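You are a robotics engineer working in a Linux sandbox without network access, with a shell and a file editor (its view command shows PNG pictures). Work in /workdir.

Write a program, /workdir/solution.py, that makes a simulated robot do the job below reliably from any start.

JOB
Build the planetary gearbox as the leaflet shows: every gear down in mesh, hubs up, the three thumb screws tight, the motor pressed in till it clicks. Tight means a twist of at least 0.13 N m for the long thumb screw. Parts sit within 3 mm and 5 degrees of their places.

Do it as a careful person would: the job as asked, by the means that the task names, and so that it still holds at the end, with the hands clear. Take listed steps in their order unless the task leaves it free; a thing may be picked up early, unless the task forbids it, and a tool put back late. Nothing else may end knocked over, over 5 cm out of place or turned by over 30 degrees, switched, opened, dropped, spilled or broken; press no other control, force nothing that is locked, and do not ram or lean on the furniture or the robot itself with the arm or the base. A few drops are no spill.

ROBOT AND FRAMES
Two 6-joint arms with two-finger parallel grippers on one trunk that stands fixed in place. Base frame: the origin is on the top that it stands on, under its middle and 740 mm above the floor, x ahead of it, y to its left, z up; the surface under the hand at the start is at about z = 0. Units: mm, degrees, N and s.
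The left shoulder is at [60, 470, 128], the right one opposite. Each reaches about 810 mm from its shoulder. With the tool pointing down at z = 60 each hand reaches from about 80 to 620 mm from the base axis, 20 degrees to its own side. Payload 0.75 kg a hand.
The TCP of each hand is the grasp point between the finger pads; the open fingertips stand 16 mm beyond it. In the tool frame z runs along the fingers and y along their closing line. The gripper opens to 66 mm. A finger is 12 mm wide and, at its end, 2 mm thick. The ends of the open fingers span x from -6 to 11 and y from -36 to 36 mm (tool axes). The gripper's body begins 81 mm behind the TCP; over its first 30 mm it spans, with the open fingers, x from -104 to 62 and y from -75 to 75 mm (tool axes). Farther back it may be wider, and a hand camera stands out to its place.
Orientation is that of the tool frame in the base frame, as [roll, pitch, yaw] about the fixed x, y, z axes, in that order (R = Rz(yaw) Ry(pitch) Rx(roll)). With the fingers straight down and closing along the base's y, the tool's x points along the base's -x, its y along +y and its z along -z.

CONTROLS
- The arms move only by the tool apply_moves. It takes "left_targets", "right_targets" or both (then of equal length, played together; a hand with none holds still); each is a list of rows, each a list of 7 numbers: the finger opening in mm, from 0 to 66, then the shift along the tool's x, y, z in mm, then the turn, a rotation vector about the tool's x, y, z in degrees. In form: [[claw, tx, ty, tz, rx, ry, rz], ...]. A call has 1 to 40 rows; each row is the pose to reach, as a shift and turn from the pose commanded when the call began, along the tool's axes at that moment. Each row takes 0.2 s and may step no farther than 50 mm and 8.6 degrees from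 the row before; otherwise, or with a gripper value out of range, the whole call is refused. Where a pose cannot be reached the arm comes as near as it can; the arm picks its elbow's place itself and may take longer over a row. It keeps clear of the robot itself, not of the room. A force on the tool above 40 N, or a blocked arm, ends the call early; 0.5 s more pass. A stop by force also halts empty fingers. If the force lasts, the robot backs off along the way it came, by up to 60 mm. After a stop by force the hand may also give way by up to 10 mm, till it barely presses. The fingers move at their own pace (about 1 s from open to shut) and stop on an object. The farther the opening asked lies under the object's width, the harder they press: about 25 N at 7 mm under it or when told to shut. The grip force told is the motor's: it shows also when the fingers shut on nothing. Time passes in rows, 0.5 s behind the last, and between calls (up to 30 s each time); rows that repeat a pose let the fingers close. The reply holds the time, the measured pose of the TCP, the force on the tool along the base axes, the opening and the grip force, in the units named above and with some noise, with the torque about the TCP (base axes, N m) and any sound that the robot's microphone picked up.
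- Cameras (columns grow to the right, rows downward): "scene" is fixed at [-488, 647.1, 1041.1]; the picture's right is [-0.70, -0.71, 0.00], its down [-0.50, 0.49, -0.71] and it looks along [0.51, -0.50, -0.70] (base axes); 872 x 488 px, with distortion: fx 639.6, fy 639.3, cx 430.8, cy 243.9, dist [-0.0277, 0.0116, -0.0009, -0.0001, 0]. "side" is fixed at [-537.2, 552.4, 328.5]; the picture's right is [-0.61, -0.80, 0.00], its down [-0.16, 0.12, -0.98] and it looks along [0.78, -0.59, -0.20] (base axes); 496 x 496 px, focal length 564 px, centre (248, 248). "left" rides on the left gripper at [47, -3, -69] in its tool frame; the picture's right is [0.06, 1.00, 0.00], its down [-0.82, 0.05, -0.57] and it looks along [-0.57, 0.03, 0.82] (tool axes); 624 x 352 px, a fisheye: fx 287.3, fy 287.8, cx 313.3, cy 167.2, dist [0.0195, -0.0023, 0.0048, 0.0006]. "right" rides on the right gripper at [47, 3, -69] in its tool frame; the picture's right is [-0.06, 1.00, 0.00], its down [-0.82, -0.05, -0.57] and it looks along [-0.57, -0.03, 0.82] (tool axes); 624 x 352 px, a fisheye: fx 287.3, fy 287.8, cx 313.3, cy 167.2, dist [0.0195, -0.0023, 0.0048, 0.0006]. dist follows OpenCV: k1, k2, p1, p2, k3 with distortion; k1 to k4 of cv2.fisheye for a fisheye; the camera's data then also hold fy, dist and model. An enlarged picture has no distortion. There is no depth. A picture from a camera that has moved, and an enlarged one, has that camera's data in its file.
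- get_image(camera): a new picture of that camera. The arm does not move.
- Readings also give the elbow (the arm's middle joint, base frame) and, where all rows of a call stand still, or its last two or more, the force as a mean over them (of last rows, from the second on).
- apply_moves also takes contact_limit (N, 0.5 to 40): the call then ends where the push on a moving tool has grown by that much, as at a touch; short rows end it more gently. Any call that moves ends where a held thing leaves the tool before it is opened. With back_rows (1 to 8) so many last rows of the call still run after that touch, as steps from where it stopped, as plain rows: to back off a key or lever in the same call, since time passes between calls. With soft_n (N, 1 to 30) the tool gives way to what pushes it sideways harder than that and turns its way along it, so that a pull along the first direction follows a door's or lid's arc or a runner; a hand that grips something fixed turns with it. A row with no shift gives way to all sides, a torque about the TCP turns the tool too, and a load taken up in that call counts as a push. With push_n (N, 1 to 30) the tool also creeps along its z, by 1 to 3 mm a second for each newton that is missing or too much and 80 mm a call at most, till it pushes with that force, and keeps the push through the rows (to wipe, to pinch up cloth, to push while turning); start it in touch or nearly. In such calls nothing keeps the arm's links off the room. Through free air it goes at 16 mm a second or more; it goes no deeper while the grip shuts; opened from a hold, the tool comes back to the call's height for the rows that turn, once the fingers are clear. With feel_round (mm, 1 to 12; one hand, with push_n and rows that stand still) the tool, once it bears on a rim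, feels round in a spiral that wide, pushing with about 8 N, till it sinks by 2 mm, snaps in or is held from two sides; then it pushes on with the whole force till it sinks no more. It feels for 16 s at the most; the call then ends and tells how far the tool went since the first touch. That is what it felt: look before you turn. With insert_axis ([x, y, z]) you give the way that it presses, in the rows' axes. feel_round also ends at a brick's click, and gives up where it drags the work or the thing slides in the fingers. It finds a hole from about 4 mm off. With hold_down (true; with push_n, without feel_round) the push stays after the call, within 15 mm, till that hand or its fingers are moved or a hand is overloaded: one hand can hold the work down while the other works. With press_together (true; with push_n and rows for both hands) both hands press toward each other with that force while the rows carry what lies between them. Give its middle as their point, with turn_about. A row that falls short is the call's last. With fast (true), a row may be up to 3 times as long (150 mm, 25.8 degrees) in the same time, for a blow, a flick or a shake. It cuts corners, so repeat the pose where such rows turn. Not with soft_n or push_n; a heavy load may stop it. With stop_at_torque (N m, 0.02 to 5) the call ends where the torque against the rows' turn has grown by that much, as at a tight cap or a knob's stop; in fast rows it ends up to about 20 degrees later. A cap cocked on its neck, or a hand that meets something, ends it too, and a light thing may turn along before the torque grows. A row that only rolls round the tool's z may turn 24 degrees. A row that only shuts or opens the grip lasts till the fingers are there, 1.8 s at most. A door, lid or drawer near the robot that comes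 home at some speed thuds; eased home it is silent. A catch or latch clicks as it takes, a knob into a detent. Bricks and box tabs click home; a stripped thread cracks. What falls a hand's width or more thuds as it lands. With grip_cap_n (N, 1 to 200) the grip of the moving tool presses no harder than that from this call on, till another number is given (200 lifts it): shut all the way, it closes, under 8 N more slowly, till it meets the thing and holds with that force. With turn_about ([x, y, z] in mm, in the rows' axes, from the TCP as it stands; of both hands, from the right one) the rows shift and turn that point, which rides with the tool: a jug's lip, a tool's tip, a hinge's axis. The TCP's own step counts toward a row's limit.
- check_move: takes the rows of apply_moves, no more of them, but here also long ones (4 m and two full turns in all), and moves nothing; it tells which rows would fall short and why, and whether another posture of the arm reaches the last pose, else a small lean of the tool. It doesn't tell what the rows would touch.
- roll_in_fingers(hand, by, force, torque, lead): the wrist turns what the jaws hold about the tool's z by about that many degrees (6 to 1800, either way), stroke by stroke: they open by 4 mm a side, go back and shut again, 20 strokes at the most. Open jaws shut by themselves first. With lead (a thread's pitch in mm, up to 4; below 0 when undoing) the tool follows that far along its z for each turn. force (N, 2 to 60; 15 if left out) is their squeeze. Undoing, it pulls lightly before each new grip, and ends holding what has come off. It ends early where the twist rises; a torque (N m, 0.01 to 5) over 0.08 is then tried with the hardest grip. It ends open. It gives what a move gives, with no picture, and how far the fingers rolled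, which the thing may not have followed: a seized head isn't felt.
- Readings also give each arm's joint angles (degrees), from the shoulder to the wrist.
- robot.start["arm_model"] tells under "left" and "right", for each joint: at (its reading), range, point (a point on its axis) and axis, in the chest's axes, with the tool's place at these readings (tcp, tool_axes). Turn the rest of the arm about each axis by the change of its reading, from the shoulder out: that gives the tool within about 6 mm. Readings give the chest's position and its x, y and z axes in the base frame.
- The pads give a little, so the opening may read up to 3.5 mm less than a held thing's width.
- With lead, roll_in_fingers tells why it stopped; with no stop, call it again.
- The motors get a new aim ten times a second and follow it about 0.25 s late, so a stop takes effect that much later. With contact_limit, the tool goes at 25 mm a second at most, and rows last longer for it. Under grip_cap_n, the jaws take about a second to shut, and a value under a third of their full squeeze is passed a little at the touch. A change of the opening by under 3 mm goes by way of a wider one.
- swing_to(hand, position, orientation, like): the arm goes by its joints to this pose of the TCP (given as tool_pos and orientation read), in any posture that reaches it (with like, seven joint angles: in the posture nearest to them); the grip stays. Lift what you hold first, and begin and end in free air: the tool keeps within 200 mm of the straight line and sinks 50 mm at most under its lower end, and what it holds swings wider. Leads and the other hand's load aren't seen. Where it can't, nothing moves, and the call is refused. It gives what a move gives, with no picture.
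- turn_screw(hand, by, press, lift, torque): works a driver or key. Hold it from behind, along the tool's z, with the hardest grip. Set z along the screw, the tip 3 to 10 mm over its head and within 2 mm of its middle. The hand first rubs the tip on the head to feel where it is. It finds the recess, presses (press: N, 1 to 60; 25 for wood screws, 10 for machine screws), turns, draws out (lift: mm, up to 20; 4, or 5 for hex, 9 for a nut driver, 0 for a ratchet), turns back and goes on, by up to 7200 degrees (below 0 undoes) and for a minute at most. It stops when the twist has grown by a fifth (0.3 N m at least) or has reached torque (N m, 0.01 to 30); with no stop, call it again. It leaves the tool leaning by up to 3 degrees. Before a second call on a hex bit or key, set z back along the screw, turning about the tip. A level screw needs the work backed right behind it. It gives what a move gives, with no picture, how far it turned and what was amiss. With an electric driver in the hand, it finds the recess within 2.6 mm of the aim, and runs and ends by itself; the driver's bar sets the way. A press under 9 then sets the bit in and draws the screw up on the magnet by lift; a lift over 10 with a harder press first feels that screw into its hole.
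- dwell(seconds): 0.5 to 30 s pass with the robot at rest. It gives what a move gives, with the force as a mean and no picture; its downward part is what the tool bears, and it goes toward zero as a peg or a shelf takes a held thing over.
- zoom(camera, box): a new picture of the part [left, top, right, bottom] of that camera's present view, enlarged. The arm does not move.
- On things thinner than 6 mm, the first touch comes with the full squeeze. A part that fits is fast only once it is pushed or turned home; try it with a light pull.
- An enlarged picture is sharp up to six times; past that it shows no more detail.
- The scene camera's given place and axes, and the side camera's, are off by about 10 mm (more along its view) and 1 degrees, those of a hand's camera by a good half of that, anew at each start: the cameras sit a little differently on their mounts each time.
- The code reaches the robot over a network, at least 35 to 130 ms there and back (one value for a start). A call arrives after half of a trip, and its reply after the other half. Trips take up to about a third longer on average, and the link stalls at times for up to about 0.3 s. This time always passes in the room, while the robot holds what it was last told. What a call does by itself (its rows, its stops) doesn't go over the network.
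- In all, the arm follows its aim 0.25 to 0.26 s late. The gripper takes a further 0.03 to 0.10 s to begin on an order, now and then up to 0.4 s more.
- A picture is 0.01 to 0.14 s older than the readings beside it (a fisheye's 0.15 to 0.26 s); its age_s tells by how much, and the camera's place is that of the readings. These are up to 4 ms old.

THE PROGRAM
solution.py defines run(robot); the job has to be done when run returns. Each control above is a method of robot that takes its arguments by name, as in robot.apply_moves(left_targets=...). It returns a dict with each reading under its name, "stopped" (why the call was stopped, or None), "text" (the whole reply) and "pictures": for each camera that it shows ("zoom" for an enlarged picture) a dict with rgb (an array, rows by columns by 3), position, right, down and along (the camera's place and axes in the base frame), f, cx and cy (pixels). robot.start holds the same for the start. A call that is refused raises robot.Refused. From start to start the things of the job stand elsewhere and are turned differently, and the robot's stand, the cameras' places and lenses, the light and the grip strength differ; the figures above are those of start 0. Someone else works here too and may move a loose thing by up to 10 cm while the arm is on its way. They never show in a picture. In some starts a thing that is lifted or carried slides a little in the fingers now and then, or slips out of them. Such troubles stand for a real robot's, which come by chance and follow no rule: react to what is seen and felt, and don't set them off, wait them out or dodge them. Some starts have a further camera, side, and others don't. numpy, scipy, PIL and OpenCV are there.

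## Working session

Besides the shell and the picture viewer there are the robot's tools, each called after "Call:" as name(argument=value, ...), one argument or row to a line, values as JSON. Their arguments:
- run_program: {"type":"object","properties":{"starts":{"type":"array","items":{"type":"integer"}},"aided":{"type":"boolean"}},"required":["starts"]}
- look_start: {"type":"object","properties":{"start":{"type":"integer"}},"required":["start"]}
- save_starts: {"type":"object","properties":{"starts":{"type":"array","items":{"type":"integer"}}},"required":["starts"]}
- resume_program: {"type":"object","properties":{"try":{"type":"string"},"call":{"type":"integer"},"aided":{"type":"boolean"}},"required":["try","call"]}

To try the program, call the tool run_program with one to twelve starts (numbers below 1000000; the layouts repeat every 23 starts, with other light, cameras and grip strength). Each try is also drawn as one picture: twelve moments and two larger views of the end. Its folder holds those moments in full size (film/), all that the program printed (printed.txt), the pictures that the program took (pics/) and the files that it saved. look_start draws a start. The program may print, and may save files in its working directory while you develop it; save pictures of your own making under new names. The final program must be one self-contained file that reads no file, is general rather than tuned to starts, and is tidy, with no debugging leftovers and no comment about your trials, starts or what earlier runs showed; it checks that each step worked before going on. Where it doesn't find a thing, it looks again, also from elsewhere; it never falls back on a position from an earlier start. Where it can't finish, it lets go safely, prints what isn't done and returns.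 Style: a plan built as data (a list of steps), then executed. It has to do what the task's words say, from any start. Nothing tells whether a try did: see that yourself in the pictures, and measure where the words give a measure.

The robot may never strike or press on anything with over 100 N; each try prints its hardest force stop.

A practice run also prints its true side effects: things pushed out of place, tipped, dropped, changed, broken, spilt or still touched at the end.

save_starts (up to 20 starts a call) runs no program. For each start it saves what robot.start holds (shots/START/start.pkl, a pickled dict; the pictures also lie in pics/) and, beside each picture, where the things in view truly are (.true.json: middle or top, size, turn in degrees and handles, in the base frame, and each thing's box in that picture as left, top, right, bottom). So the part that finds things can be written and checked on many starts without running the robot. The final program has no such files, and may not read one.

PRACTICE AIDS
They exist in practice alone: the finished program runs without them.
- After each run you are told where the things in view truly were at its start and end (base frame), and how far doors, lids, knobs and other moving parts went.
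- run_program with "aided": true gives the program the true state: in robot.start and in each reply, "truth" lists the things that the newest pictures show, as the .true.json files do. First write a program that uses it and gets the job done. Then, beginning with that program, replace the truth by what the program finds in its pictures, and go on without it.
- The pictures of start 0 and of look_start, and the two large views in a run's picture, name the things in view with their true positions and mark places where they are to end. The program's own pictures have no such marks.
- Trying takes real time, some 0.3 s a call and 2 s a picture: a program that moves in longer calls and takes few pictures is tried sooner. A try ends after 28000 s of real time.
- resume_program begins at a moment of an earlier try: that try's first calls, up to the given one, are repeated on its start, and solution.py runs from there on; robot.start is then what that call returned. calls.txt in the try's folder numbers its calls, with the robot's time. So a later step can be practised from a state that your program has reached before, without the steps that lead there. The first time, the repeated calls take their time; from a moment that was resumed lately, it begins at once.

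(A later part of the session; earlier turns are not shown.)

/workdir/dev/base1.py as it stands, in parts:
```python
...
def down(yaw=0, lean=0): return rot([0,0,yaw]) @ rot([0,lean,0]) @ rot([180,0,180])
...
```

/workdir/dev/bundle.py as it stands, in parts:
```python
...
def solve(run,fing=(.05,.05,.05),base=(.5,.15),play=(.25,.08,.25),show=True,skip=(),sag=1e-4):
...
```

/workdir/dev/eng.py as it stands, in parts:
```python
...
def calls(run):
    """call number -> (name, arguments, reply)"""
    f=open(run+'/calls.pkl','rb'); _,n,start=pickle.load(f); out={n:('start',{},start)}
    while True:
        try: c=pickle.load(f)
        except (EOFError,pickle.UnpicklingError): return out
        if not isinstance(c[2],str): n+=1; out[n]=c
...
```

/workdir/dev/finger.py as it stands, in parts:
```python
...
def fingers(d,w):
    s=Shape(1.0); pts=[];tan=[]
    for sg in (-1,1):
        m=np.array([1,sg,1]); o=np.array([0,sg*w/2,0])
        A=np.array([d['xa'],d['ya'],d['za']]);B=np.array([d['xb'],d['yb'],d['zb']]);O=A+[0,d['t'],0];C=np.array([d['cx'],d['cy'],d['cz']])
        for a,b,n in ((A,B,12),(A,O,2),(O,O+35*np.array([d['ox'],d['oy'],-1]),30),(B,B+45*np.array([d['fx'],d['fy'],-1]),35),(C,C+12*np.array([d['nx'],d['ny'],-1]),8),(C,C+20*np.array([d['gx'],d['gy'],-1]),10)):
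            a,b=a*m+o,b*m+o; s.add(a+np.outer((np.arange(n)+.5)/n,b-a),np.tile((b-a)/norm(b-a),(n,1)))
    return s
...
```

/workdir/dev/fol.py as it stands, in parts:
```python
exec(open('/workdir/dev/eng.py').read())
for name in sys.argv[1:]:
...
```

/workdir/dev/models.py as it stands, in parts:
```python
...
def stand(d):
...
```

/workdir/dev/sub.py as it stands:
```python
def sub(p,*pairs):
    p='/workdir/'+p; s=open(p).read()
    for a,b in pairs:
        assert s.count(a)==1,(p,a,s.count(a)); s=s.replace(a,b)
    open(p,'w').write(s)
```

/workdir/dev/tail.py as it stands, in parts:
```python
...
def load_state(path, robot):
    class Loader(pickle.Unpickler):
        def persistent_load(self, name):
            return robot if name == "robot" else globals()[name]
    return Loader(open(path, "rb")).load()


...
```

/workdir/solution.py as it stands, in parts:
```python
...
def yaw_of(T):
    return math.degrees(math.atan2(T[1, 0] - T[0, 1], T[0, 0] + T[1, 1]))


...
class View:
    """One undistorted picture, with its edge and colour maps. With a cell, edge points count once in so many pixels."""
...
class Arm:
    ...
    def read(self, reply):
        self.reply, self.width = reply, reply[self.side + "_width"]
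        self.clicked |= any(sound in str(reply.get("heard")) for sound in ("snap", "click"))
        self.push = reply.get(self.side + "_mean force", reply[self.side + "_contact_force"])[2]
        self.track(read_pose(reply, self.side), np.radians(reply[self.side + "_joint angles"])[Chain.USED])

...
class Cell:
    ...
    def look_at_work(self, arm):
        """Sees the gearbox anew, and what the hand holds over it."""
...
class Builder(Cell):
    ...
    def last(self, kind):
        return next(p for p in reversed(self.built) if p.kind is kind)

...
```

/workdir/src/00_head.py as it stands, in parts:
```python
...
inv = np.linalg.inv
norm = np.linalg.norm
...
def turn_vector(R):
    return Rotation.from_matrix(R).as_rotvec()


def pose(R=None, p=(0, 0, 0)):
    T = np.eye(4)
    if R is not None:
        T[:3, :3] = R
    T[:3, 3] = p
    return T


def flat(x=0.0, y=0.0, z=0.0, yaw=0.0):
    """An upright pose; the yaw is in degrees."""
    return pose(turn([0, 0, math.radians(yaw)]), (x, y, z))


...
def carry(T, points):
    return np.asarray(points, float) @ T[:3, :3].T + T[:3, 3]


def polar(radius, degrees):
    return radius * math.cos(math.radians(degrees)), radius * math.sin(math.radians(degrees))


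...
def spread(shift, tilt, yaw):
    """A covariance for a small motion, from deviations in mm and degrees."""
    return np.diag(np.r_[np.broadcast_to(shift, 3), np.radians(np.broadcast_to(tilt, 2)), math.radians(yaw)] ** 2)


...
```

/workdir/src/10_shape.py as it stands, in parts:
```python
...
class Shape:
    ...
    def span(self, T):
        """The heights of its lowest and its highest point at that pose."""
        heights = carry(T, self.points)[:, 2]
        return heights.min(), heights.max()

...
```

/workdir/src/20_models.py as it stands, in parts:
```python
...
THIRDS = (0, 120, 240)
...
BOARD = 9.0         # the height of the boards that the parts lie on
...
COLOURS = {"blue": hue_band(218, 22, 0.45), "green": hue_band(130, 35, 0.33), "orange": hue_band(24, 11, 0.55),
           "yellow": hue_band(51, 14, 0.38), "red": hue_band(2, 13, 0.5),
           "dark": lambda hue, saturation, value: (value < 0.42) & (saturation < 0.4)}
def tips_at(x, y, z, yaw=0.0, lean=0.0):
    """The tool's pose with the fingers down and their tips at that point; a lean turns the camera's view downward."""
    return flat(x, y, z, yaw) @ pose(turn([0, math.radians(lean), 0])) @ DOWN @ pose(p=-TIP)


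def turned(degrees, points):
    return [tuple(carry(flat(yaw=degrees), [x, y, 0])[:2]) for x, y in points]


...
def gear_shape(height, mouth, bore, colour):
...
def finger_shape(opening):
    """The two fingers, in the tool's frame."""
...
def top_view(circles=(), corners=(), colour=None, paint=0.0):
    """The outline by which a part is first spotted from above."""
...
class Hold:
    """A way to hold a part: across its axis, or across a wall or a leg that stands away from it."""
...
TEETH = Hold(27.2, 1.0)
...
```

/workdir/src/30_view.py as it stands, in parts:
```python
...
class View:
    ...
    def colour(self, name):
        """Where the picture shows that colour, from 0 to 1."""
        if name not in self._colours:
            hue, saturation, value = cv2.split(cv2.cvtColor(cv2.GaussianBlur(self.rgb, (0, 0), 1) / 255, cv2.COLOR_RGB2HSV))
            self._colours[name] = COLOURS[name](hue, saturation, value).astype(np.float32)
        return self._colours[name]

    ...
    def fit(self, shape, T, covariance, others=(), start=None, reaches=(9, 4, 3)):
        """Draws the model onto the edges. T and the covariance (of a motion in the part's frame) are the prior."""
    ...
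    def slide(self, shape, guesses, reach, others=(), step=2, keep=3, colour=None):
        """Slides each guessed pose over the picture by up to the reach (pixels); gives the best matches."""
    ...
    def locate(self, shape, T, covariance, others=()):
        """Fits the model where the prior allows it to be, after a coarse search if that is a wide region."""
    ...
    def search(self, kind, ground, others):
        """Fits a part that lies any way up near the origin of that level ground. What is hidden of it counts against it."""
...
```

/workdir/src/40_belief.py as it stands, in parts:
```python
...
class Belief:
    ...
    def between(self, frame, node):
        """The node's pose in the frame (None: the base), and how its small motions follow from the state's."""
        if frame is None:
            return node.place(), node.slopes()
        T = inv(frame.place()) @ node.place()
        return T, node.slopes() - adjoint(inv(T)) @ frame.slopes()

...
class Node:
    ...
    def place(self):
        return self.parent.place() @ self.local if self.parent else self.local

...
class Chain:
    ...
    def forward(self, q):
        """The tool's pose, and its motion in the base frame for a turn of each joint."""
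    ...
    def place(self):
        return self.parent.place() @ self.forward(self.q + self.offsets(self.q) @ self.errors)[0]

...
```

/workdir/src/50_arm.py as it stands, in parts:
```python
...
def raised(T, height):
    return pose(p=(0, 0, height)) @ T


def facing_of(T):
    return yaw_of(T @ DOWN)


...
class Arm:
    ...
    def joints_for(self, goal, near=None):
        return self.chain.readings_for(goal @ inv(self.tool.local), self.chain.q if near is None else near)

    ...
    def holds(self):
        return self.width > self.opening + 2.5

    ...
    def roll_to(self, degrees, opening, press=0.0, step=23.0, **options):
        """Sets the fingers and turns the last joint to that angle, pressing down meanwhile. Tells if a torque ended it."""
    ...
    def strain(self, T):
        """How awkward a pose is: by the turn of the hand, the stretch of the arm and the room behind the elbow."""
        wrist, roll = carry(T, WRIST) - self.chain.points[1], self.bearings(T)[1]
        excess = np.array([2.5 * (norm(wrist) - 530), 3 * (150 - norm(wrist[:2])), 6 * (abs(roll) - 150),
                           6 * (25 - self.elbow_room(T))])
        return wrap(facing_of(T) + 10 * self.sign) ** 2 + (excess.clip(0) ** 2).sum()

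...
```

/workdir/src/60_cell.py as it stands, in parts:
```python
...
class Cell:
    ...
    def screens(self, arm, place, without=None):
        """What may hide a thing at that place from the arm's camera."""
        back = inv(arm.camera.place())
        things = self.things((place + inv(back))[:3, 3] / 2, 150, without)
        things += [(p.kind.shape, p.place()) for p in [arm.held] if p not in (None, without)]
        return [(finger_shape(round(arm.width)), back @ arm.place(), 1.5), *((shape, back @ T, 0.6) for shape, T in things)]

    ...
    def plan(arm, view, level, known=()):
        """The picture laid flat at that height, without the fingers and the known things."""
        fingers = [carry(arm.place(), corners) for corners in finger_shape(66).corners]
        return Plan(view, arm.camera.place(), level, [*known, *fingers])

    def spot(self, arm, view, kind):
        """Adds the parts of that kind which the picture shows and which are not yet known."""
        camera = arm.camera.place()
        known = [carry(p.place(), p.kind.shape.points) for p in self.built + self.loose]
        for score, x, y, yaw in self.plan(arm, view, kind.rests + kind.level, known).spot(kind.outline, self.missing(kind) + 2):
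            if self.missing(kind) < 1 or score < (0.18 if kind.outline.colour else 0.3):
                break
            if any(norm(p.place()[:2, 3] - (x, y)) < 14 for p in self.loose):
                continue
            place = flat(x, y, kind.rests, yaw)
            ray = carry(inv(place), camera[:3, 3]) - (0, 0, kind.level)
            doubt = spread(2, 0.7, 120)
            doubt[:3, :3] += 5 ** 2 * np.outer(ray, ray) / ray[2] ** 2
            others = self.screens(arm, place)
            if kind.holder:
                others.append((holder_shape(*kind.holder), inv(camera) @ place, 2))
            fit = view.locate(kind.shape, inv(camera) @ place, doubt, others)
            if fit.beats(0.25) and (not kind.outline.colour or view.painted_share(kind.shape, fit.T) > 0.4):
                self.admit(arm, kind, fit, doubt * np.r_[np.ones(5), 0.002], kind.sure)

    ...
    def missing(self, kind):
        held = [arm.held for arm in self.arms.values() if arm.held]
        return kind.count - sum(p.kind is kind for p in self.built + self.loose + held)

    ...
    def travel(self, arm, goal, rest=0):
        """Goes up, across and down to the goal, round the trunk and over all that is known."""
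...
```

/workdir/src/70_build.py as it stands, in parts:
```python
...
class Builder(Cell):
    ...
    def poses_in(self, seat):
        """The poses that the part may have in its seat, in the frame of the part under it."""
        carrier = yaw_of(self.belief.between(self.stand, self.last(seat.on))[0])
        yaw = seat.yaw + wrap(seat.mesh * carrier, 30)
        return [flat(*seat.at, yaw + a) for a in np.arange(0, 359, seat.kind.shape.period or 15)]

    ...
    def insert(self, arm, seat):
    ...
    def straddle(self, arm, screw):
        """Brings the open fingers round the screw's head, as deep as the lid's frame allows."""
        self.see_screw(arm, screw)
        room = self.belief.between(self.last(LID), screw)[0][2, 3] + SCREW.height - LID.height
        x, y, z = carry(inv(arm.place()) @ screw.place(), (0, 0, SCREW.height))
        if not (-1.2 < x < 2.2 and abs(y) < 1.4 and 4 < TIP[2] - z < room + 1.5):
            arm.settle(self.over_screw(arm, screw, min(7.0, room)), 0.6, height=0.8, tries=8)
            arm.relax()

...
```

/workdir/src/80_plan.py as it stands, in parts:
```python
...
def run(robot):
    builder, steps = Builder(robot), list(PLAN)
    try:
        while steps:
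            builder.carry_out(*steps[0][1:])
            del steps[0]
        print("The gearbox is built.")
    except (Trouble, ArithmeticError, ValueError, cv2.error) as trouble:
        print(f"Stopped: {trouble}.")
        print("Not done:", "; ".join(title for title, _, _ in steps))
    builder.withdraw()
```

View /workdir/runs/030_start44/film.png

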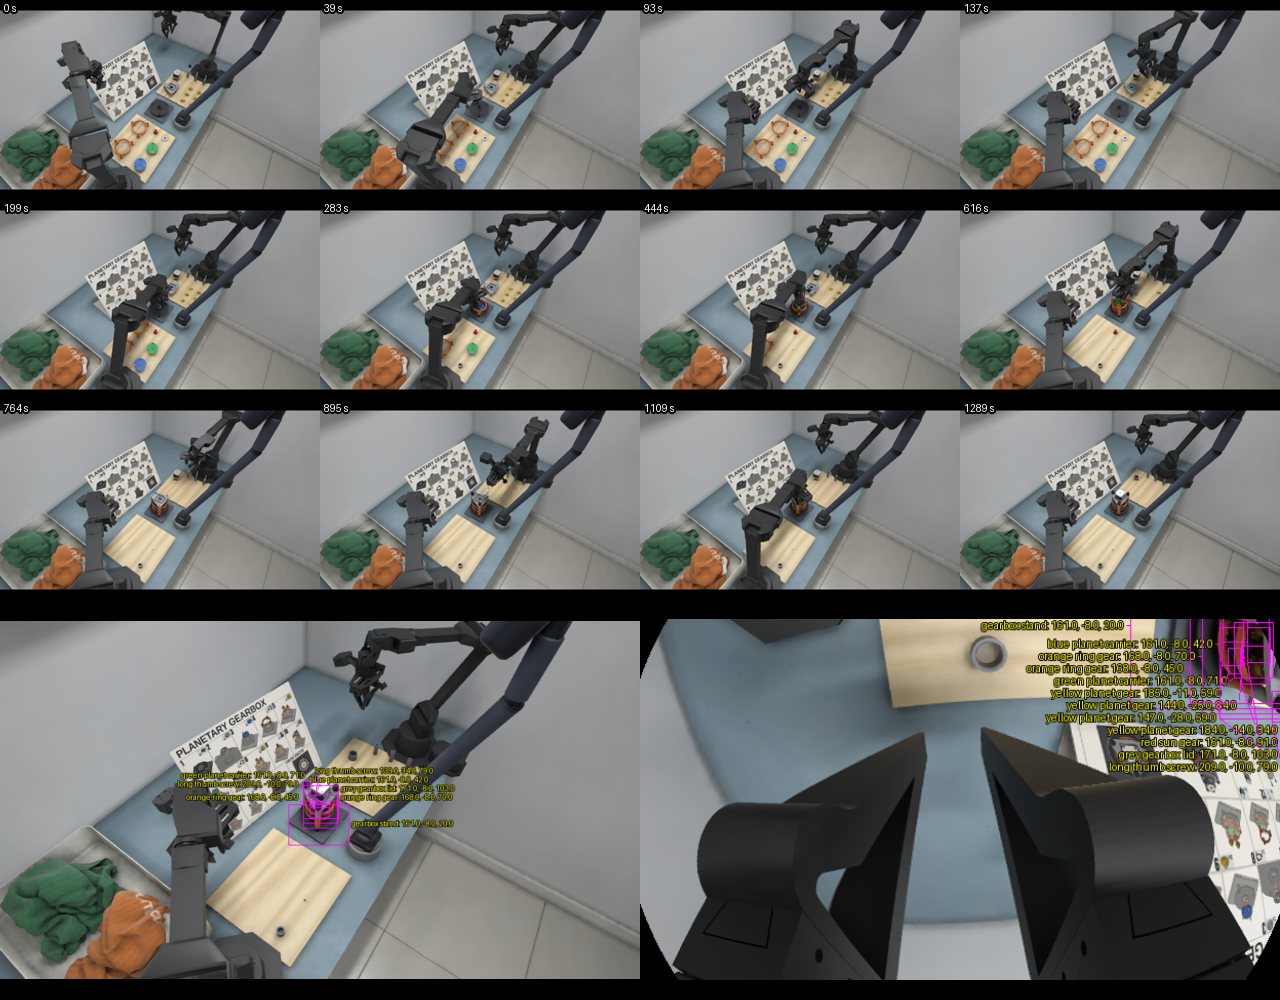

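```bash
cd /workdir && python3 - <<'E'
import glob,re,numpy as np
for f in sorted(glob.glob('runs/030_*/log.txt')):
    out=None
    for l in open(f):
        if '=====' in l:
            if out and out.count('R')>1: print(out)
            out=f.split('/')[1][-2:]+'#'+l.split()[3] if 'tight' in l else None
        elif out:
            m=re.search(r'head in tool \[\s*(\S+)\s+(\S+)\s+(\S+)\s*\]',l)
            if m: out+=f' ({float(m[1]):.1f},{float(m[2]):.1f},{16-float(m[3]):.0f})'
            if 'arrive' in l and not out.endswith('R'): out+='R'
E
```

```text
33#17 (2.1,1.0,-10)R (-0.1,-0.5,8) (0.9,-0.6,7) (0.1,-0.7,6) (-1.8,0.5,2)R (0.2,-0.2,8)R (-1.1,0.2,6)
33#19 (-1.4,-0.4,-11)R (1.0,-1.2,-12)R (2.6,-1.3,6)R (2.0,-2.2,7)R (1.6,-1.5,7)R (2.0,-1.1,6) (0.2,-0.2,5) (-0.2,-0.3,5)
34#17 (0.7,-2.3,-12)R (1.4,-0.3,6) (1.0,0.3,5) (0.4,0.8,4) (0.5,0.6,3)R (1.7,0.6,7) (1.9,-0.1,7)
34#19 (2.3,-3.5,-9)R (0.7,-0.2,7) (1.4,-0.4,6) (0.8,-0.8,5) (1.1,-0.3,4)R (0.3,0.5,7) (0.1,-0.2,7)
35#17 (-1.1,-1.7,-11)R (0.4,2.6,6)R (1.6,2.8,6)R (1.5,2.1,7)R (0.9,2.0,5)R (0.2,0.4,7) (-0.1,0.1,7)
35#19 (2.2,-1.0,-13)R (1.5,0.4,6) (1.8,0.6,5) (1.3,0.7,4) (1.3,1.7,4)R (1.1,0.6,7) (0.8,0.1,7)
36#17 (2.0,3.5,-10)R (1.8,-1.1,7) (0.1,-0.3,5) (0.1,0.1,4) (0.9,-0.8,3)R (-0.1,-0.3,7) (0.1,0.1,7)
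36#18 (-1.0,0.9,-11)R (2.5,0.2,7)R (1.6,0.5,7) (1.5,1.5,6)R (1.6,0.1,7) (1.7,0.8,6) (2.8,0.1,6)
36#19 (2.4,-2.6,-12)R (2.5,-1.1,7)R (2.3,-0.5,5)R (2.4,0.2,6)R (2.8,0.7,6)R (0.2,-0.3,7) (-0.3,0.1,6)
37#17 (1.6,1.2,-11)R (1.7,-0.8,6) (-0.4,-0.8,4)R (0.5,-0.3,5) (0.4,-0.2,4)R (0.3,0.2,7) (0.1,-0.1,7)
37#18 (1.4,0.3,-11)R (0.2,-1.1,7) (0.6,-0.4,6) (1.2,-0.3,5) (0.9,-0.5,4) (0.2,-0.1,4)R (-0.3,-0.1,6)
37#19 (2.4,-0.9,-12)R (0.7,-0.6,7) (0.6,-1.2,6) (0.3,-0.5,5) (0.2,-0.7,3)R (0.0,0.8,7) (0.4,-0.0,7)
38#17 (2.0,2.4,-10)R (1.2,1.3,7) (0.6,0.8,6) (0.8,1.0,5) (0.4,0.7,3)R (-0.6,-0.1,6) (-0.6,0.1,6)
38#18 (-0.8,2.0,-13)R (1.3,2.0,6)R (2.5,1.2,6)R (0.7,1.5,8)R (1.1,1.6,7)R (-0.1,0.6,7) (-1.3,0.2,7)
38#19 (2.1,-3.2,-13)R (1.8,0.6,8) (1.2,1.1,7) (0.8,1.4,6) (0.3,1.8,4)R (0.6,0.1,7) (0.5,0.0,7)
39#17 (0.6,-0.8,-11)R (-1.0,1.2,2)R (-0.9,1.2,7) (-1.1,1.7,4)R (0.6,1.7,7)R (-0.6,0.4,8) (-1.4,0.1,7)
39#18 (5.3,-1.0,-10)R (0.8,0.4,7) (1.3,-0.9,7) (0.2,0.5,6) (-0.2,0.0,4)R (-0.6,-0.1,6) (-1.2,-0.1,6)
39#19 (-0.1,-1.2,-11)R (0.6,1.2,5) (-0.1,0.9,5) (0.3,1.5,4)R (-0.3,1.5,6)R (-0.4,0.1,6) (-1.3,0.2,6)
40#17 (1.4,2.3,-13)R (0.2,-0.3,6) (0.3,-0.2,5) (-0.3,-0.0,3)R (-0.1,-0.5,4) (0.0,0.2,4) (1.0,-0.1,4)
40#18 (0.2,0.1,-12)R (0.3,-0.2,7) (0.7,-0.1,6) (1.1,0.3,5) (1.3,-0.6,4) (-0.2,-0.1,4)R (-0.0,-0.1,7)
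40#19 (2.0,-2.5,-10)R (1.1,-1.0,6) (1.3,-1.7,6)R (0.9,-1.1,6) (0.7,-0.8,6) (0.4,0.0,5) (0.9,-0.1,5)
41#17 (-0.2,-0.4,-11)R (0.8,-0.2,6) (0.7,-0.2,5) (1.1,0.5,4)R (1.3,1.4,7) (1.2,1.4,7) (0.8,0.2,6) (0.8,-1.2,6) (-1.6,0.1,6)
42#18 (0.9,-1.1,-10)R (-0.1,0.0,6) (0.7,0.3,6) (0.8,-0.1,5) (1.0,0.8,4)R (-0.8,0.1,6) (-0.6,-0.0,6)
42#19 (0.8,-2.0,-11)R (0.6,0.1,6) (1.0,-0.2,5) (1.0,-0.7,5) (0.2,0.2,3)R (-0.3,0.3,7) (-1.1,0.2,7)
43#17 (-1.2,-1.3,-11)R (-0.6,-0.1,7) (-0.9,0.3,5) (-0.9,0.6,5) (-1.0,0.5,3)R (-0.9,-1.9,7)R (-6.3,-0.1,9)
44#17 (-1.0,-2.9,-11)R (1.4,2.1,5)R (1.1,2.5,5)R (1.1,2.0,5)R (1.6,3.0,5)R (0.2,-0.5,6) (-0.7,-0.1,6)
44#18 (3.0,-11.9,-10)R (2.0,-1.2,8) (2.2,-0.5,7)R (2.1,-0.5,5) (2.3,-0.4,4)R (0.4,0.6,6) (3.0,0.1,6)
44#19 (2.5,-2.5,-12)R (2.1,0.3,5) (1.9,-0.2,5) (2.1,0.3,4)R (1.2,0.1,6) (-0.1,0.1,6) (-1.6,-0.1,6)
```

```bash
cd /workdir && python3 - <<'E'
import sys
sys.path.insert(0,'/workdir/dev')
from sub import sub
sub('src/70_build.py',("abs(y) < 1.4 and 4 <","abs(y) < 2.9 and 4 <"))
sub('src/80_plan.py',("except (Trouble, ArithmeticError, ValueError, cv2.error)","except (Trouble, ArithmeticError, LookupError, ValueError, cv2.error)"))
E
awk 'length>120 {print FILENAME":"FNR":"length": "$0}' src/*.py | cut -c1-175 | wc -l; awk 'length>124 {print FILENAME":"FNR": "$0}' src/*.py
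```

```text
41
src/20_models.py:68:     tooth = [[r, side * w, z] for r, w in ((9, 1.56), (11.83, 1.38), (13.6, 0.44)) for side in (-1, 1) for z in (1.85, 6.83)]
src/20_models.py:200:         rails = ((near, (0.198, 0.102)), (outer, (0.198, 0.444)), (far, (-0.364, 0.102)), ((-1.49, 1.7, 15.9), (-0.364, 0.444)))
src/30_view.py:164:             cells = (np.rint((pixels + 0.5) / step - 0.5).astype(int) + r + 2).clip(0, np.array(maps.shape[:0:-1]) - 2 * r - 1)
src/30_view.py:228:             starts = starts or view.slide(shape, guesses, pixels * min(1.0, 30 / size), (), 2, 70, shape.colour) or guesses[:1]
src/30_view.py:240:     """A picture laid flat at some height, one pixel a millimetre, without the things that are known, each given by its points."""
src/30_view.py:273:             return sum(m[y:y + side, x:x + side] for m, (x, y) in zip(layers, np.rint(points[:, :2]).astype(int) + pad)) / len(points)
src/30_view.py:287:         """Where something of that size and colour may lie: a list of (score, x, y). Without a colour, edges that cross count."""
src/30_view.py:289:             scores = np.subtract(*(cv2.GaussianBlur(self.colour(colour) * self.shown, (0, 0), k * size) for k in (0.7, 1.7)))
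src/40_belief.py:126:             change = np.linalg.lstsq(J, np.r_[goal[:3, 3] - T[:3, 3], turn_vector(goal[:3, :3] @ T[:3, :3].T)], rcond=None)[0]
src/50_arm.py:17:     return pose(Rotation.from_euler("xyz", reply[side + "_orientation"], degrees=True).as_matrix(), reply[side + "_tool_pos"])
src/50_arm.py:92:         return {self.side + "_targets": [[opening or self.opening, *v[:3].tolist(), *np.degrees(v[3:]).tolist()] for v in steps]}
src/50_arm.py:179:         commands = [self.chain.forward(self.joints_for(goal) + ahead)[0] for goal in between(start, raised(start, -depth), step)]
src/50_arm.py:243:         """Whether the arm can go through these poses, and a little past the last, without meeting its limits or the robot."""
src/60_cell.py:127:         for score, x, y, yaw in self.plan(arm, view, kind.rests + kind.level, known).spot(kind.outline, self.missing(kind) + 2):
src/60_cell.py:144:         """Adds the part that the fit shows, if a closer picture bears it out, and so does one from each further viewpoint."""
src/60_cell.py:157:         """Where the picture suggests that a fallen part lies, on the table or on the gearbox: (x, y, the level under it)."""
src/60_cell.py:320:                 fit = view.locate(kind.shape, inv(camera) @ flat(x, y, z, yaw), spread((5, 5, 8), 3, 120), self.screens(arm, camera)[:1])
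src/70_build.py:51:         """The grips that have room where the part lies, the least awkward first: (hold, lean, the tool in the part's frame)."""
src/70_build.py:283:         options = [(0, [T @ flat(yaw=a) @ grip]) for other, T in homes if other is kind and kind.holder for a in range(0, 360, 30)]
src/70_build.py:284:         spots = [np.r_[(A[:2, 3] + B[:2, 3]) / 2, BOARD] for (_, A), (_, B) in itertools.combinations_with_replacement(homes, 2)]
src/70_build.py:287:         roomy = sorted(spots, key=lambda spot: -min(*norm((taken - spot)[:, :2], axis=1), *(spot - low)[:2], *(high - spot)[:2]))
```

```bash
cd /workdir && python3 - <<'E'
import sys
sys.path.insert(0,'/workdir/dev')
from sub import sub
sub('src/20_models.py',
 ("    tooth = [[r, side * w, z] for r, w in ((9, 1.56), (11.83, 1.38), (13.6, 0.44)) for side in (-1, 1) for z in (1.85, 6.83)]\n",
  "    flank = ((9, 1.56), (11.83, 1.38), (13.6, 0.44))\n    tooth = [[r, side * w, z] for r, w in flank for side in (-1, 1) for z in (1.85, 6.83)]\n"),
 ("(far, (-0.364, 0.102)), ((-1.49, 1.7, 15.9), (-0.364, 0.444)))","(far, (-0.364, 0.102)),\n                 ((-1.49, 1.7, 15.9), (-0.364, 0.444)))"))
sub('src/30_view.py',
 ("            cells = (np.rint((pixels + 0.5) / step - 0.5).astype(int) + r + 2).clip(0, np.array(maps.shape[:0:-1]) - 2 * r - 1)\n",
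  "            cells = np.rint((pixels + 0.5) / step - 0.5).astype(int) + r + 2\n            cells = cells.clip(0, np.array(maps.shape[:0:-1]) - 2 * r - 1)\n"),
 ("            starts = starts or view.slide(shape, guesses, pixels * min(1.0, 30 / size), (), 2, 70, shape.colour) or guesses[:1]\n",
  "            reach = pixels * min(1.0, 30 / size)\n            starts = starts or view.slide(shape, guesses, reach, (), 2, 70, shape.colour) or guesses[:1]\n"),
 ('"""A picture laid flat at some height, one pixel a millimetre, without the things that are known, each given by its points."""',
  '"""A picture laid flat at some height, one pixel a millimetre, without the known things (given by their points)."""'),
 ("            return sum(m[y:y + side, x:x + side] for m, (x, y) in zip(layers, np.rint(points[:, :2]).astype(int) + pad)) / len(points)\n",
  "            cells = np.rint(points[:, :2]).astype(int) + pad\n            return sum(m[y:y + side, x:x + side] for m, (x, y) in zip(layers, cells)) / len(points)\n"),
 ('"""Where something of that size and colour may lie: a list of (score, x, y). Without a colour, edges that cross count."""',
  '"""Where something of that size and colour may lie, as (score, x, y). Without a colour, crossing edges count."""'),
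 ("            scores = np.subtract(*(cv2.GaussianBlur(self.colour(colour) * self.shown, (0, 0), k * size) for k in (0.7, 1.7)))\n",
  "            paint = self.colour(colour) * self.shown\n            scores = cv2.GaussianBlur(paint, (0, 0), 0.7 * size) - cv2.GaussianBlur(paint, (0, 0), 1.7 * size)\n"))
sub('src/40_belief.py',
 ("            change = np.linalg.lstsq(J, np.r_[goal[:3, 3] - T[:3, 3], turn_vector(goal[:3, :3] @ T[:3, :3].T)], rcond=None)[0]\n",
  "            miss = np.r_[goal[:3, 3] - T[:3, 3], turn_vector(goal[:3, :3] @ T[:3, :3].T)]\n            change = np.linalg.lstsq(J, miss, rcond=None)[0]\n"))
sub('src/50_arm.py',
 ('''    return pose(Rotation.from_euler("xyz", reply[side + "_orientation"], degrees=True).as_matrix(), reply[side + "_tool_pos"])\n''',
  '''    R = Rotation.from_euler("xyz", reply[side + "_orientation"], degrees=True).as_matrix()\n    return pose(R, reply[side + "_tool_pos"])\n'''),
 ('''        return {self.side + "_targets": [[opening or self.opening, *v[:3].tolist(), *np.degrees(v[3:]).tolist()] for v in steps]}\n''',
  '''        rows = [[opening or self.opening, *v[:3].tolist(), *np.degrees(v[3:]).tolist()] for v in steps]\n        return {self.side + "_targets": rows}\n'''),
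 ("        commands = [self.chain.forward(self.joints_for(goal) + ahead)[0] for goal in between(start, raised(start, -depth), step)]\n",
  "        goals = between(start, raised(start, -depth), step)\n        commands = [self.chain.forward(self.joints_for(goal) + ahead)[0] for goal in goals]\n"),
 ('"""Whether the arm can go through these poses, and a little past the last, without meeting its limits or the robot."""',
  '"""Whether the arm can go through these poses and a little farther without meeting its limits or the robot."""'))
sub('src/60_cell.py',
 ("        for score, x, y, yaw in self.plan(arm, view, kind.rests + kind.level, known).spot(kind.outline, self.missing(kind) + 2):\n",
  "        plan = self.plan(arm, view, kind.rests + kind.level, known)\n        for score, x, y, yaw in plan.spot(kind.outline, self.missing(kind) + 2):\n"),
 ('"""Adds the part that the fit shows, if a closer picture bears it out, and so does one from each further viewpoint."""',
  '"""Adds the part that the fit shows, if a closer picture and one from each further viewpoint bear it out."""'),
 ('"""Where the picture suggests that a fallen part lies, on the table or on the gearbox: (x, y, the level under it)."""',
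  '"""Where a fallen part seems to lie, on the table or on the gearbox: (x, y, the level under it)."""'),
 ("                fit = view.locate(kind.shape, inv(camera) @ flat(x, y, z, yaw), spread((5, 5, 8), 3, 120), self.screens(arm, camera)[:1])\n",
  "                fit = view.locate(kind.shape, inv(camera) @ flat(x, y, z, yaw), spread((5, 5, 8), 3, 120), fingers)\n"),
 ("            camera = arm.camera.place()\n            for _, x, y, _ in self.plan(","            camera = arm.camera.place()\n            fingers = self.screens(arm, camera)[:1]\n            for _, x, y, _ in self.plan("))
sub('src/70_build.py',
 ('''"""The grips that have room where the part lies, the least awkward first: (hold, lean, the tool in the part's frame)."""''',
  '''"""The grips that have room, the least awkward first: (hold, lean, the tool's pose in the part's frame)."""'''),
 ("        options = [(0, [T @ flat(yaw=a) @ grip]) for other, T in homes if other is kind and kind.holder for a in range(0, 360, 30)]\n",
  "        holders = [T for other, T in homes if other is kind and kind.holder]\n        options = [(0, [T @ flat(yaw=a) @ grip]) for T in holders for a in range(0, 360, 30)]\n"),
 ("        spots = [np.r_[(A[:2, 3] + B[:2, 3]) / 2, BOARD] for (_, A), (_, B) in itertools.combinations_with_replacement(homes, 2)]\n",
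  "        pairs = itertools.combinations_with_replacement([T[:2, 3] for _, T in homes], 2)\n        spots = [np.r_[(a + b) / 2, BOARD] for a, b in pairs]\n"),
 ("        roomy = sorted(spots, key=lambda spot: -min(*norm((taken - spot)[:, :2], axis=1), *(spot - low)[:2], *(high - spot)[:2]))\n",
  "        roomy = sorted(spots, key=lambda p: -min(*norm((taken - p)[:, :2], axis=1), *(p - low)[:2], *(high - p)[:2]))\n"))
E
awk 'length>120 {print FILENAME":"FNR":"length": "$0}' src/*.py | cut -c1-175
```

```text
src/20_models.py:138:124:     edge = [p for a in THIRDS for p in turned(a, [(53, -6.83), (56.15, -2.95), (56.15, 2.95), (53, 6.83), polar(37.1, 60)])]
src/20_models.py:210:122:     for box in ((-40, 32, 80, -100, -66), (30, 66, 16, -100, -70), (-116, -40, 28, -140, -85), (-45, 45, 45, -245, -100)):
src/20_models.py:305:121: PLANET = Kind("planet gear", 6, gear_shape(17.5, 3.6, 3.2, "yellow"), top_view((7.45, 3.15), colour="yellow", paint=5.5),
src/30_view.py:59:124:             hue, saturation, value = cv2.split(cv2.cvtColor(cv2.GaussianBlur(self.rgb, (0, 0), 1) / 255, cv2.COLOR_RGB2HSV))
src/30_view.py:220:124:         """Fits a part that lies any way up near the origin of that level ground. What is hidden of it counts against it."""
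src/30_view.py:254:121:         H = lens @ inv(camera)[:3] @ np.array([[1, 0, self.corner[0]], [0, 1, self.corner[1]], [0, 0, level], [0, 0, 1]])
src/40_belief.py:36:124:         self.P = self.P - link @ np.linalg.solve(np.eye(6) + fit.information @ (A @ link + noise), fit.information) @ link.T
src/50_arm.py:88:123:         weight, friction = np.array([0, -1.15 * load, -0.38, 0, 0, 0]), np.array([0.1, 0.85 * load, 0.23, 0.2, 0.15, 0.08])
src/50_arm.py:202:123:         """Sets the fingers and turns the last joint to that angle, pressing down meanwhile. Tells if a torque ended it."""
src/50_arm.py:205:123:         rows = [[opening, 0, 0, 0, 0, 0, 0]] * 2 + [[opening, 0, 0, shift, 0, 0, by * k / count] for k in range(count + 1)]
src/60_cell.py:53:124:         return [(finger_shape(round(arm.width)), back @ arm.place(), 1.5), *((shape, back @ T, 0.6) for shape, T in things)]
src/60_cell.py:56:123:         """Fits the part to the picture and learns from it, if it is there. A surprise is put down to the part's moving."""
src/60_cell.py:267:124:         room = min(fingers.span(T)[0] - floor, body[:, 2].min() - BOARD, (self.front + 0.6 * body[:, 2] - body[:, 0]).min())
src/70_build.py:57:122:                     cost = (lean - kind.leans[0]) ** 2 if lean in kind.leans else 100 ** 2 + (lean - max(kind.leans)) ** 2
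src/70_build.py:60:122:                     options.append((50 * cost + arm.strain(raised(take, 60)) + (200 * take[2, 1]) ** 2, hold, lean, grip))
src/70_build.py:70:121:         """A hold, the tool's pose in the part's frame, and the way that the hand faces over the seat. That is None where
src/70_build.py:75:121:             puts = [base @ T @ grip for T in self.poses_in(seat)] if hold is kind.holds[0] and lean in kind.leans else []
src/70_build.py:180:122:             self.travel(arm, tips_at(*carry(part.place(), (0, 0, part.kind.height + 18)), facing_of(arm.place())), rest=4)
src/70_build.py:237:121:                 if arm.roll_to(160, 0, 1.5, 23 if left > 0.9 else 12, grip_cap_n=16, stop_at_torque=0.07) and left < 1.3:
src/70_build.py:279:122:         """The tool's poses at which the held part touches down, the best first: into its holder, or as near to upright as
```

```bash
cd /workdir && python3 - <<'E'
import sys
sys.path.insert(0,'/workdir/dev')
from sub import sub
sub('src/20_models.py',
 ("    edge = [p for a in THIRDS for p in turned(a, [(53, -6.83), (56.15, -2.95), (56.15, 2.95), (53, 6.83), polar(37.1, 60)])]\n",
  "    lobe = [(53, -6.83), (56.15, -2.95), (56.15, 2.95), (53, 6.83), polar(37.1, 60)]\n    edge = [p for a in THIRDS for p in turned(a, lobe)]\n"),
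 ("(-116, -40, 28, -140, -85), (-45, 45, 45, -245, -100)):","(-116, -40, 28, -140, -85),\n                (-45, 45, 45, -245, -100)):"),
 ('''gear_shape(17.5, 3.6, 3.2, "yellow"), top_view((7.45, 3.15), colour="yellow", paint=5.5),
              17.5, 13.6, 17.5, 0.38, (Hold(15, 10.8), TEETH), least=0.28)''','''gear_shape(17.5, 3.6, 3.2, "yellow"),
              top_view((7.45, 3.15), colour="yellow", paint=5.5), 17.5, 13.6, 17.5, 0.38,
              (Hold(15, 10.8), TEETH), least=0.28)'''))
sub('src/30_view.py',
 ("            hue, saturation, value = cv2.split(cv2.cvtColor(cv2.GaussianBlur(self.rgb, (0, 0), 1) / 255, cv2.COLOR_RGB2HSV))\n            self._colours[name] = COLOURS[name](hue, saturation, value).astype(np.float32)",
  "            hsv = cv2.cvtColor(cv2.GaussianBlur(self.rgb, (0, 0), 1) / 255, cv2.COLOR_RGB2HSV)\n            self._colours[name] = COLOURS[name](*cv2.split(hsv)).astype(np.float32)"),
 ('"""Fits a part that lies any way up near the origin of that level ground. What is hidden of it counts against it."""',
  '"""Fits a part that lies any way up near the origin of that level ground. Hidden edges count against it."""'),
 ("        H = lens @ inv(camera)[:3] @ np.array([[1, 0, self.corner[0]], [0, 1, self.corner[1]], [0, 0, level], [0, 0, 1]])\n",
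  "        H = lens @ inv(camera)[:3] @ flat(*self.corner, level)[:, [0, 1, 3]]\n"))
sub('src/40_belief.py',
 ("        self.P = self.P - link @ np.linalg.solve(np.eye(6) + fit.information @ (A @ link + noise), fit.information) @ link.T\n",
  "        gain = np.linalg.solve(np.eye(6) + fit.information @ (A @ link + noise), fit.information)\n        self.P = self.P - link @ gain @ link.T\n"))
sub('src/50_arm.py',
 ("        weight, friction = np.array([0, -1.15 * load, -0.38, 0, 0, 0]), np.array([0.1, 0.85 * load, 0.23, 0.2, 0.15, 0.08])\n",
  "        weight = np.array([0, -1.15 * load, -0.38, 0, 0, 0])\n        friction = np.array([0.1, 0.85 * load, 0.23, 0.2, 0.15, 0.08])\n"),
 ('"""Sets the fingers and turns the last joint to that angle, pressing down meanwhile. Tells if a torque ended it."""',
  '"""Sets the fingers and turns the last joint to that angle while pressing down. Tells if a torque ended it."""'),
 ("        rows = [[opening, 0, 0, 0, 0, 0, 0]] * 2 + [[opening, 0, 0, shift, 0, 0, by * k / count] for k in range(count + 1)]\n",
  "        rows = [[opening, 0, 0, 0, 0, 0, 0]] * 2\n        rows += [[opening, 0, 0, shift, 0, 0, by * k / count] for k in range(count + 1)]\n"))
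sub('src/60_cell.py',
 ("        return [(finger_shape(round(arm.width)), back @ arm.place(), 1.5), *((shape, back @ T, 0.6) for shape, T in things)]\n",
  "        fingers = finger_shape(round(arm.width)), back @ arm.place(), 1.5\n        return [fingers, *((shape, back @ T, 0.6) for shape, T in things)]\n"),
 ('''"""Fits the part to the picture and learns from it, if it is there. A surprise is put down to the part's moving."""''',
  '''"""Fits the part to the picture and learns from it, if it is there. A surprise means that it has moved."""'''),
 ("        room = min(fingers.span(T)[0] - floor, body[:, 2].min() - BOARD, (self.front + 0.6 * body[:, 2] - body[:, 0]).min())\n",
  "        to_leaflet = (self.front + 0.6 * body[:, 2] - body[:, 0]).min()\n        room = min(fingers.span(T)[0] - floor, body[:, 2].min() - BOARD, to_leaflet)\n"))
sub('src/70_build.py',
 ("                    cost = (lean - kind.leans[0]) ** 2 if lean in kind.leans else 100 ** 2 + (lean - max(kind.leans)) ** 2\n",
  "                    cost = (lean - kind.leans[0]) ** 2 if lean in kind.leans else 1e4 + (lean - max(kind.leans)) ** 2\n"),
 ("                    options.append((50 * cost + arm.strain(raised(take, 60)) + (200 * take[2, 1]) ** 2, hold, lean, grip))\n",
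  "                    cost = 50 * cost + arm.strain(raised(take, 60)) + (200 * take[2, 1]) ** 2\n                    options.append((cost, hold, lean, grip))\n"),
 ('''"""A hold, the tool's pose in the part's frame, and the way that the hand faces over the seat. That is None where
        the part lies''','''"""A hold, the tool's pose in the part's frame, and the way that the hand faces over the seat. That is None
        where the part lies'''),
 ("            puts = [base @ T @ grip for T in self.poses_in(seat)] if hold is kind.holds[0] and lean in kind.leans else []\n",
  "            puts = [base @ T @ grip for T in self.poses_in(seat) if hold is kind.holds[0] and lean in kind.leans]\n"),
 ("            self.travel(arm, tips_at(*carry(part.place(), (0, 0, part.kind.height + 18)), facing_of(arm.place())), rest=4)\n",
  "            over = carry(part.place(), (0, 0, part.kind.height + 18))\n            self.travel(arm, tips_at(*over, facing_of(arm.place())), rest=4)\n"),
 ("                if arm.roll_to(160, 0, 1.5, 23 if left > 0.9 else 12, grip_cap_n=16, stop_at_torque=0.07) and left < 1.3:\n",
  "                stiff = arm.roll_to(160, 0, 1.5, 23 if left > 0.9 else 12, grip_cap_n=16, stop_at_torque=0.07)\n                if stiff and left < 1.3:\n"),
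 ('''the best first: into its holder, or as near to upright as
        it stays. With''','''the best first: into its holder, or as near to upright
        as it stays. With'''))
E
awk 'length>120 {print FILENAME":"FNR":"length": "$0}' src/*.py | cut -c1-175; python3 dev/build.py dev dev/x_drop.py dev/x_steps.py && (SEED=3 timeout 560 python3 dev/mock.py) 2>&1 | tail -3; grep -c follow_carrier /tmp/mock/log.txt; grep TROUBLE /tmp/mock/log.txt | head -5; head -30 dev/mock.py
```

```text
/workdir/solution.py 2265 lines
The gearbox is built.
cpu 21
ok
57
"""Kinematic stand-in, only to catch typos before a real try."""
import pickle,sys,types,numpy as np,os,cv2
from scipy.spatial.transform import Rotation as R
mod=types.ModuleType('sol'); sys.modules['sol']=mod; exec(compile(open('/workdir/solution.py').read(),'/workdir/solution.py','exec'),mod.__dict__)
class Robot:
    class Refused(Exception): pass
    def __init__(s):
        s.start=pickle.load(open('/workdir/shots/0/start.pkl','rb')); s.s={k:v for k,v in s.start.items() if k not in('arm_model',)}; s.s['pictures']={}
        s.M={d:np.linalg.inv(mod.read_pose(s.start,d))@mod.camera_pose(s.start['pictures'][d]) for d in('left','right')}
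        s.ch={d:mod.Chain(mod.Belief(),s.start,d) for d in s.M}
    def done(s,side):
        c=s.ch[side]; c.q=c.inverse(mod.read_pose(s.s,side),c.q); s.s[side+'_joint angles']=np.degrees(np.insert(c.q,2,0)); return dict(s.s)
    def apply_moves(s,**k):
        for side in ('left','right'):
            if side+'_targets' in k:
                rows=np.array(k[side+'_targets']); d=np.diff(np.vstack([np.zeros(7),rows])[:,1:],axis=0)
                assert len(rows)<=40 and np.linalg.norm(d[:,:3],axis=1).max()<50 and np.linalg.norm(d[:,3:5],axis=1).max()<8.7 and abs(d[:,5]).max()<24
                if not rows[:,4:6].any(): s.ch[side].q=s.ch[side].q+np.radians([0,0,0,0,0,rows[-1,6]*(-1 if side=='left' else 1)])
                s.s['stopped']='torque' if k.get('stop_at_torque',0)>.1 else None
                r=rows[-1]; Q=R.from_euler('xyz',s.s[side+'_orientation'],degrees=True); s.s[side+'_width']=(min(66,r[0]+11) if r[0] else 7.5)
                s.s[side+'_tool_pos']=list(s.s[side+'_tool_pos']+Q.apply(r[1:4])); s.s[side+'_orientation']=list((Q*R.from_rotvec(r[4:],degrees=True)).as_euler('xyz',degrees=True))
                return s.done(side)
    def swing_to(s,hand,position,orientation,like=None,**k):
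        s.s['stopped']=None
        s.s[hand+'_tool_pos']=position; s.s[hand+'_orientation']=orientation; s.ch[hand].q=np.radians(like)[[0,1,3,4,5,6]]; return s.done(hand)
    def check_move(s,**k): return {'pictures':{}}
    def zoom(s,camera,box):
        assert box[0]<box[2] and box[1]<box[3]
        C=mod.read_pose(s.s,camera)@s.M[camera]; p=pickle.load(open('/workdir/runs/008_start3/st_L00.pkl','rb'))
        return {'pictures':{'zoom':dict(rgb=p['rgb'],f=p['f'],cx=p['cx'],cy=p['cy'],position=C[:3,3],right=C[:3,0],down=C[:3,1],along=C[:3,2])}}
```

```bash
cd /workdir && sed -n 30,60p dev/mock.py | cut -c1-200; grep -n "def load_state" -A22 dev/tail.py | cut -c1-170
```

```text
        return {'pictures':{'zoom':dict(rgb=p['rgb'],f=p['f'],cx=p['cx'],cy=p['cy'],position=C[:3,3],right=C[:3,0],down=C[:3,1],along=C[:3,2])}}
_l=mod.View.locate
def fake(self,shape,T,c,o=()):
    return mod.Fit(T,np.eye(6),.9,100)
mod.Plan.__init__=lambda s,view,camera,level,known:setattr(s,'corner',camera[:2, 3] + camera[:2, 2] * (level - camera[2, 3]) / camera[2, 2]-260)
mod.View.__init__=lambda s,p:setattr(s,'f',p['f'])
import json
PL=[('stand',(195,-3)),('bearing',(75,140)),('blue',(95,330)),('green',(95,230)),('ring',(230,308)),('ring',(230,172)),('sun',(137,140)),('lid',(234,-188)),
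 ('motor',(250,-330)),('screw',(180,-363)),('screw',(118,-359)),('screw',(56,-355))]+[('planet',(x+4*i,-260+60*i)) for x in (55,115) for i in range(3)]
NAMES={'stand':'stand','bearing':'bearing','blue carrier':'blue','green carrier':'green','ring gear':'ring','planet gear':'planet','sun gear':'sun','lid':'lid','motor':'motor','thumb screw':'screw'}
def spot(s,o,m):
    k=[k for k in (mod.STAND,*mod.LOOSE) if k.outline is o][0]
    c=s.corner+260
    out=[(.9,*p[:2],0) for n,p in PL if NAMES[k.name]==n and np.hypot(*(np.array(p[:2])-c))<170]
    return out[:m+3]
mod.Plan.spot=spot
STABLE={'bearing':[0],'blue carrier':[50,180],'green carrier':[0,45,180],'ring gear':[0,180],'planet gear':[0,90,121,180],'sun gear':[0,105,180],'lid':[0,180],'thumb screw':[93],'motor':[90,180]}
FELL={}; RNG=np.random.default_rng(int(os.environ.get('SEED',0))); CAM={}
_forget=mod.Builder.forget
def forget(b,part):
    _forget(b,part); k=part.kind; T=part.place(); st=STABLE[k.name]; a,t,c=R.from_matrix(T[:3,:3]).as_euler('ZYZ',degrees=True)
    high=k.shape.span(T)[0]>14
    if high: a,t=RNG.uniform(0,360),RNG.choice([x for x in st if x] or [0])
    elif not(k.holder and t<5): t=min(st,key=lambda x:abs(x-t))
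    FELL[k]=T if k.holder and t<5 and not high else mod.flat(*part.middle()[:2],9)@k.shape.resting(mod.pose(R.from_euler('ZYZ',(a,t,c),degrees=True).as_matrix()),k.middle)
    if hasattr(mod,'log'): mod.log('  MOCK lies',k.name,mod.carry(FELL[k],k.middle),'tilt',t,'azimuth',round(a))
mod.Builder.forget=forget
_identify=mod.Cell.identify
def identify(b,kind,x,y,level):
    CAM['b'],CAM['kind'],CAM['at']=b,kind,np.array([x,y]); n=b.missing(kind); _identify(b,kind,x,y,level)
    if b.missing(kind)<n: FELL.pop(kind)
56:def load_state(path, robot):
57-    class Loader(pickle.Unpickler):
58-        def persistent_load(self, name):
59-            return robot if name == "robot" else globals()[name]
60-    return Loader(open(path, "rb")).load()
61-
62-
63-def save_state(cell, index):
64-    with open(f"state_{index:02d}_{DEV['call']}.pkl", "wb") as f:
65-        Dumper(f).dump((cell, index, DEV["call"]))
66-
67-
68-def ypr(T):
69-    return f"{T[:3, 3]} yaw {yaw_of(T):.1f} tilt {np.degrees(turn_vector(flat(yaw=-yaw_of(T))[:3, :3] @ T[:3, :3]))[:2]}"
70-
71-
72-def overlay(v, shape, T, others, sc=1.0, gam=.7):
73-    im = cv2.resize((255 * (v.rgb / v.rgb.max()) ** gam).astype('uint8')[..., ::-1], None, fx=sc, fy=sc, interpolation=cv2.INTER_CUBIC)
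74-    _, P, t = v.samples(shape, T, others)
75-    if len(P) > 1:
76-        px, n, _ = v.normals(T, P, t); off, w = v.candidates(px, n, 3); g = (w * np.exp(-.5 * off ** 2)).max(1)
77-        for p, gg in zip((px + .5) * sc - .5, g):
78-            cv2.circle(im, (int(p[0] * 8), int(p[1] * 8)), 8, (0, 255, 0) if gg > .35 else (255, 0, 255), -1, cv2.LINE_AA, 3)
```

```bash
cd /workdir && cat > /tmp/ft.py <<'E'
import sys,types,pickle,os,numpy as np,cv2,re
sys.path.insert(0,'/workdir/dev')
os.makedirs('/tmp/ft',exist_ok=True); os.chdir('/tmp/ft')
mod=types.ModuleType('solution'); 
src=open('/workdir/solution.py').read()
import pickletools
raw=open('/workdir/runs/030_start41/state_11_339.pkl','rb').read()
exec(compile(src,'sol','exec'),mod.__dict__)
f=open('/workdir/runs/030_start41/calls.pkl','rb'); _,n,start=pickle.load(f); C={}
while n<340:
    c=pickle.load(f)
    if not isinstance(c[2],str): n+=1; C[n]=c
for name,call in (('state_11_339',339),('state_10_315',315),('state_06_213',213),('state_07_237',237)):
  for wrong in (0,4,-12,20):
    cell,_,_=mod.load_state(f'/workdir/runs/030_start41/{name}.pkl',None)
    p=dict(C[call][2]['pictures']['zoom']); p['rgb']=cv2.imdecode(p['rgb'],1)
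    view=mod.View(p); view.record={'fits':[]}
    g=cell.last(mod.GREEN if call>300 else mod.BLUE); y0=mod.yaw_of(g.local); g.local=g.local@mod.flat(yaw=wrong)
    arm=cell.active; arm.picture=lambda *a,**k:view
    cell.look_at_work(arm)
    print(name,wrong,'->',round(mod.yaw_of(g.local)-y0,1),'stand',np.round(cell.stand.place()[:2,3],1))
E
python3 /tmp/ft.py 2>&1 | grep -v "^\[" | tail -20
```

```text
state_11_339 0 -> 0.0 stand [136.7 -10.1]
state_11_339 4 -> -0.0 stand [136.7 -10. ]
state_11_339 -12 -> 0.1 stand [136.7 -10.1]
state_11_339 20 -> 0.1 stand [136.7 -10. ]
state_10_315 0 -> 0.1 stand [137.2  -9.4]
state_10_315 4 -> 0.2 stand [137.2  -9.4]
state_10_315 -12 -> 0.2 stand [137.2  -9.4]
state_10_315 20 -> 0.1 stand [137.2  -9.4]
state_06_213 0 -> -0.0 stand [136.5  -9.8]
state_06_213 4 -> 0.1 stand [136.5  -9.8]
state_06_213 -12 -> -0.1 stand [136.5  -9.8]
state_06_213 20 -> 0.0 stand [136.5  -9.8]
state_07_237 0 -> 0.0 stand [136.6  -9.9]
state_07_237 4 -> -0.0 stand [136.6  -9.9]
state_07_237 -12 -> -0.0 stand [136.6  -9.9]
state_07_237 20 -> -0.0 stand [136.6 -10. ]
```

```bash
cd /workdir && rm -rf /tmp/src_bak_0245 && cp -r src /tmp/src_bak_0245
```

```text
(no output)
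```

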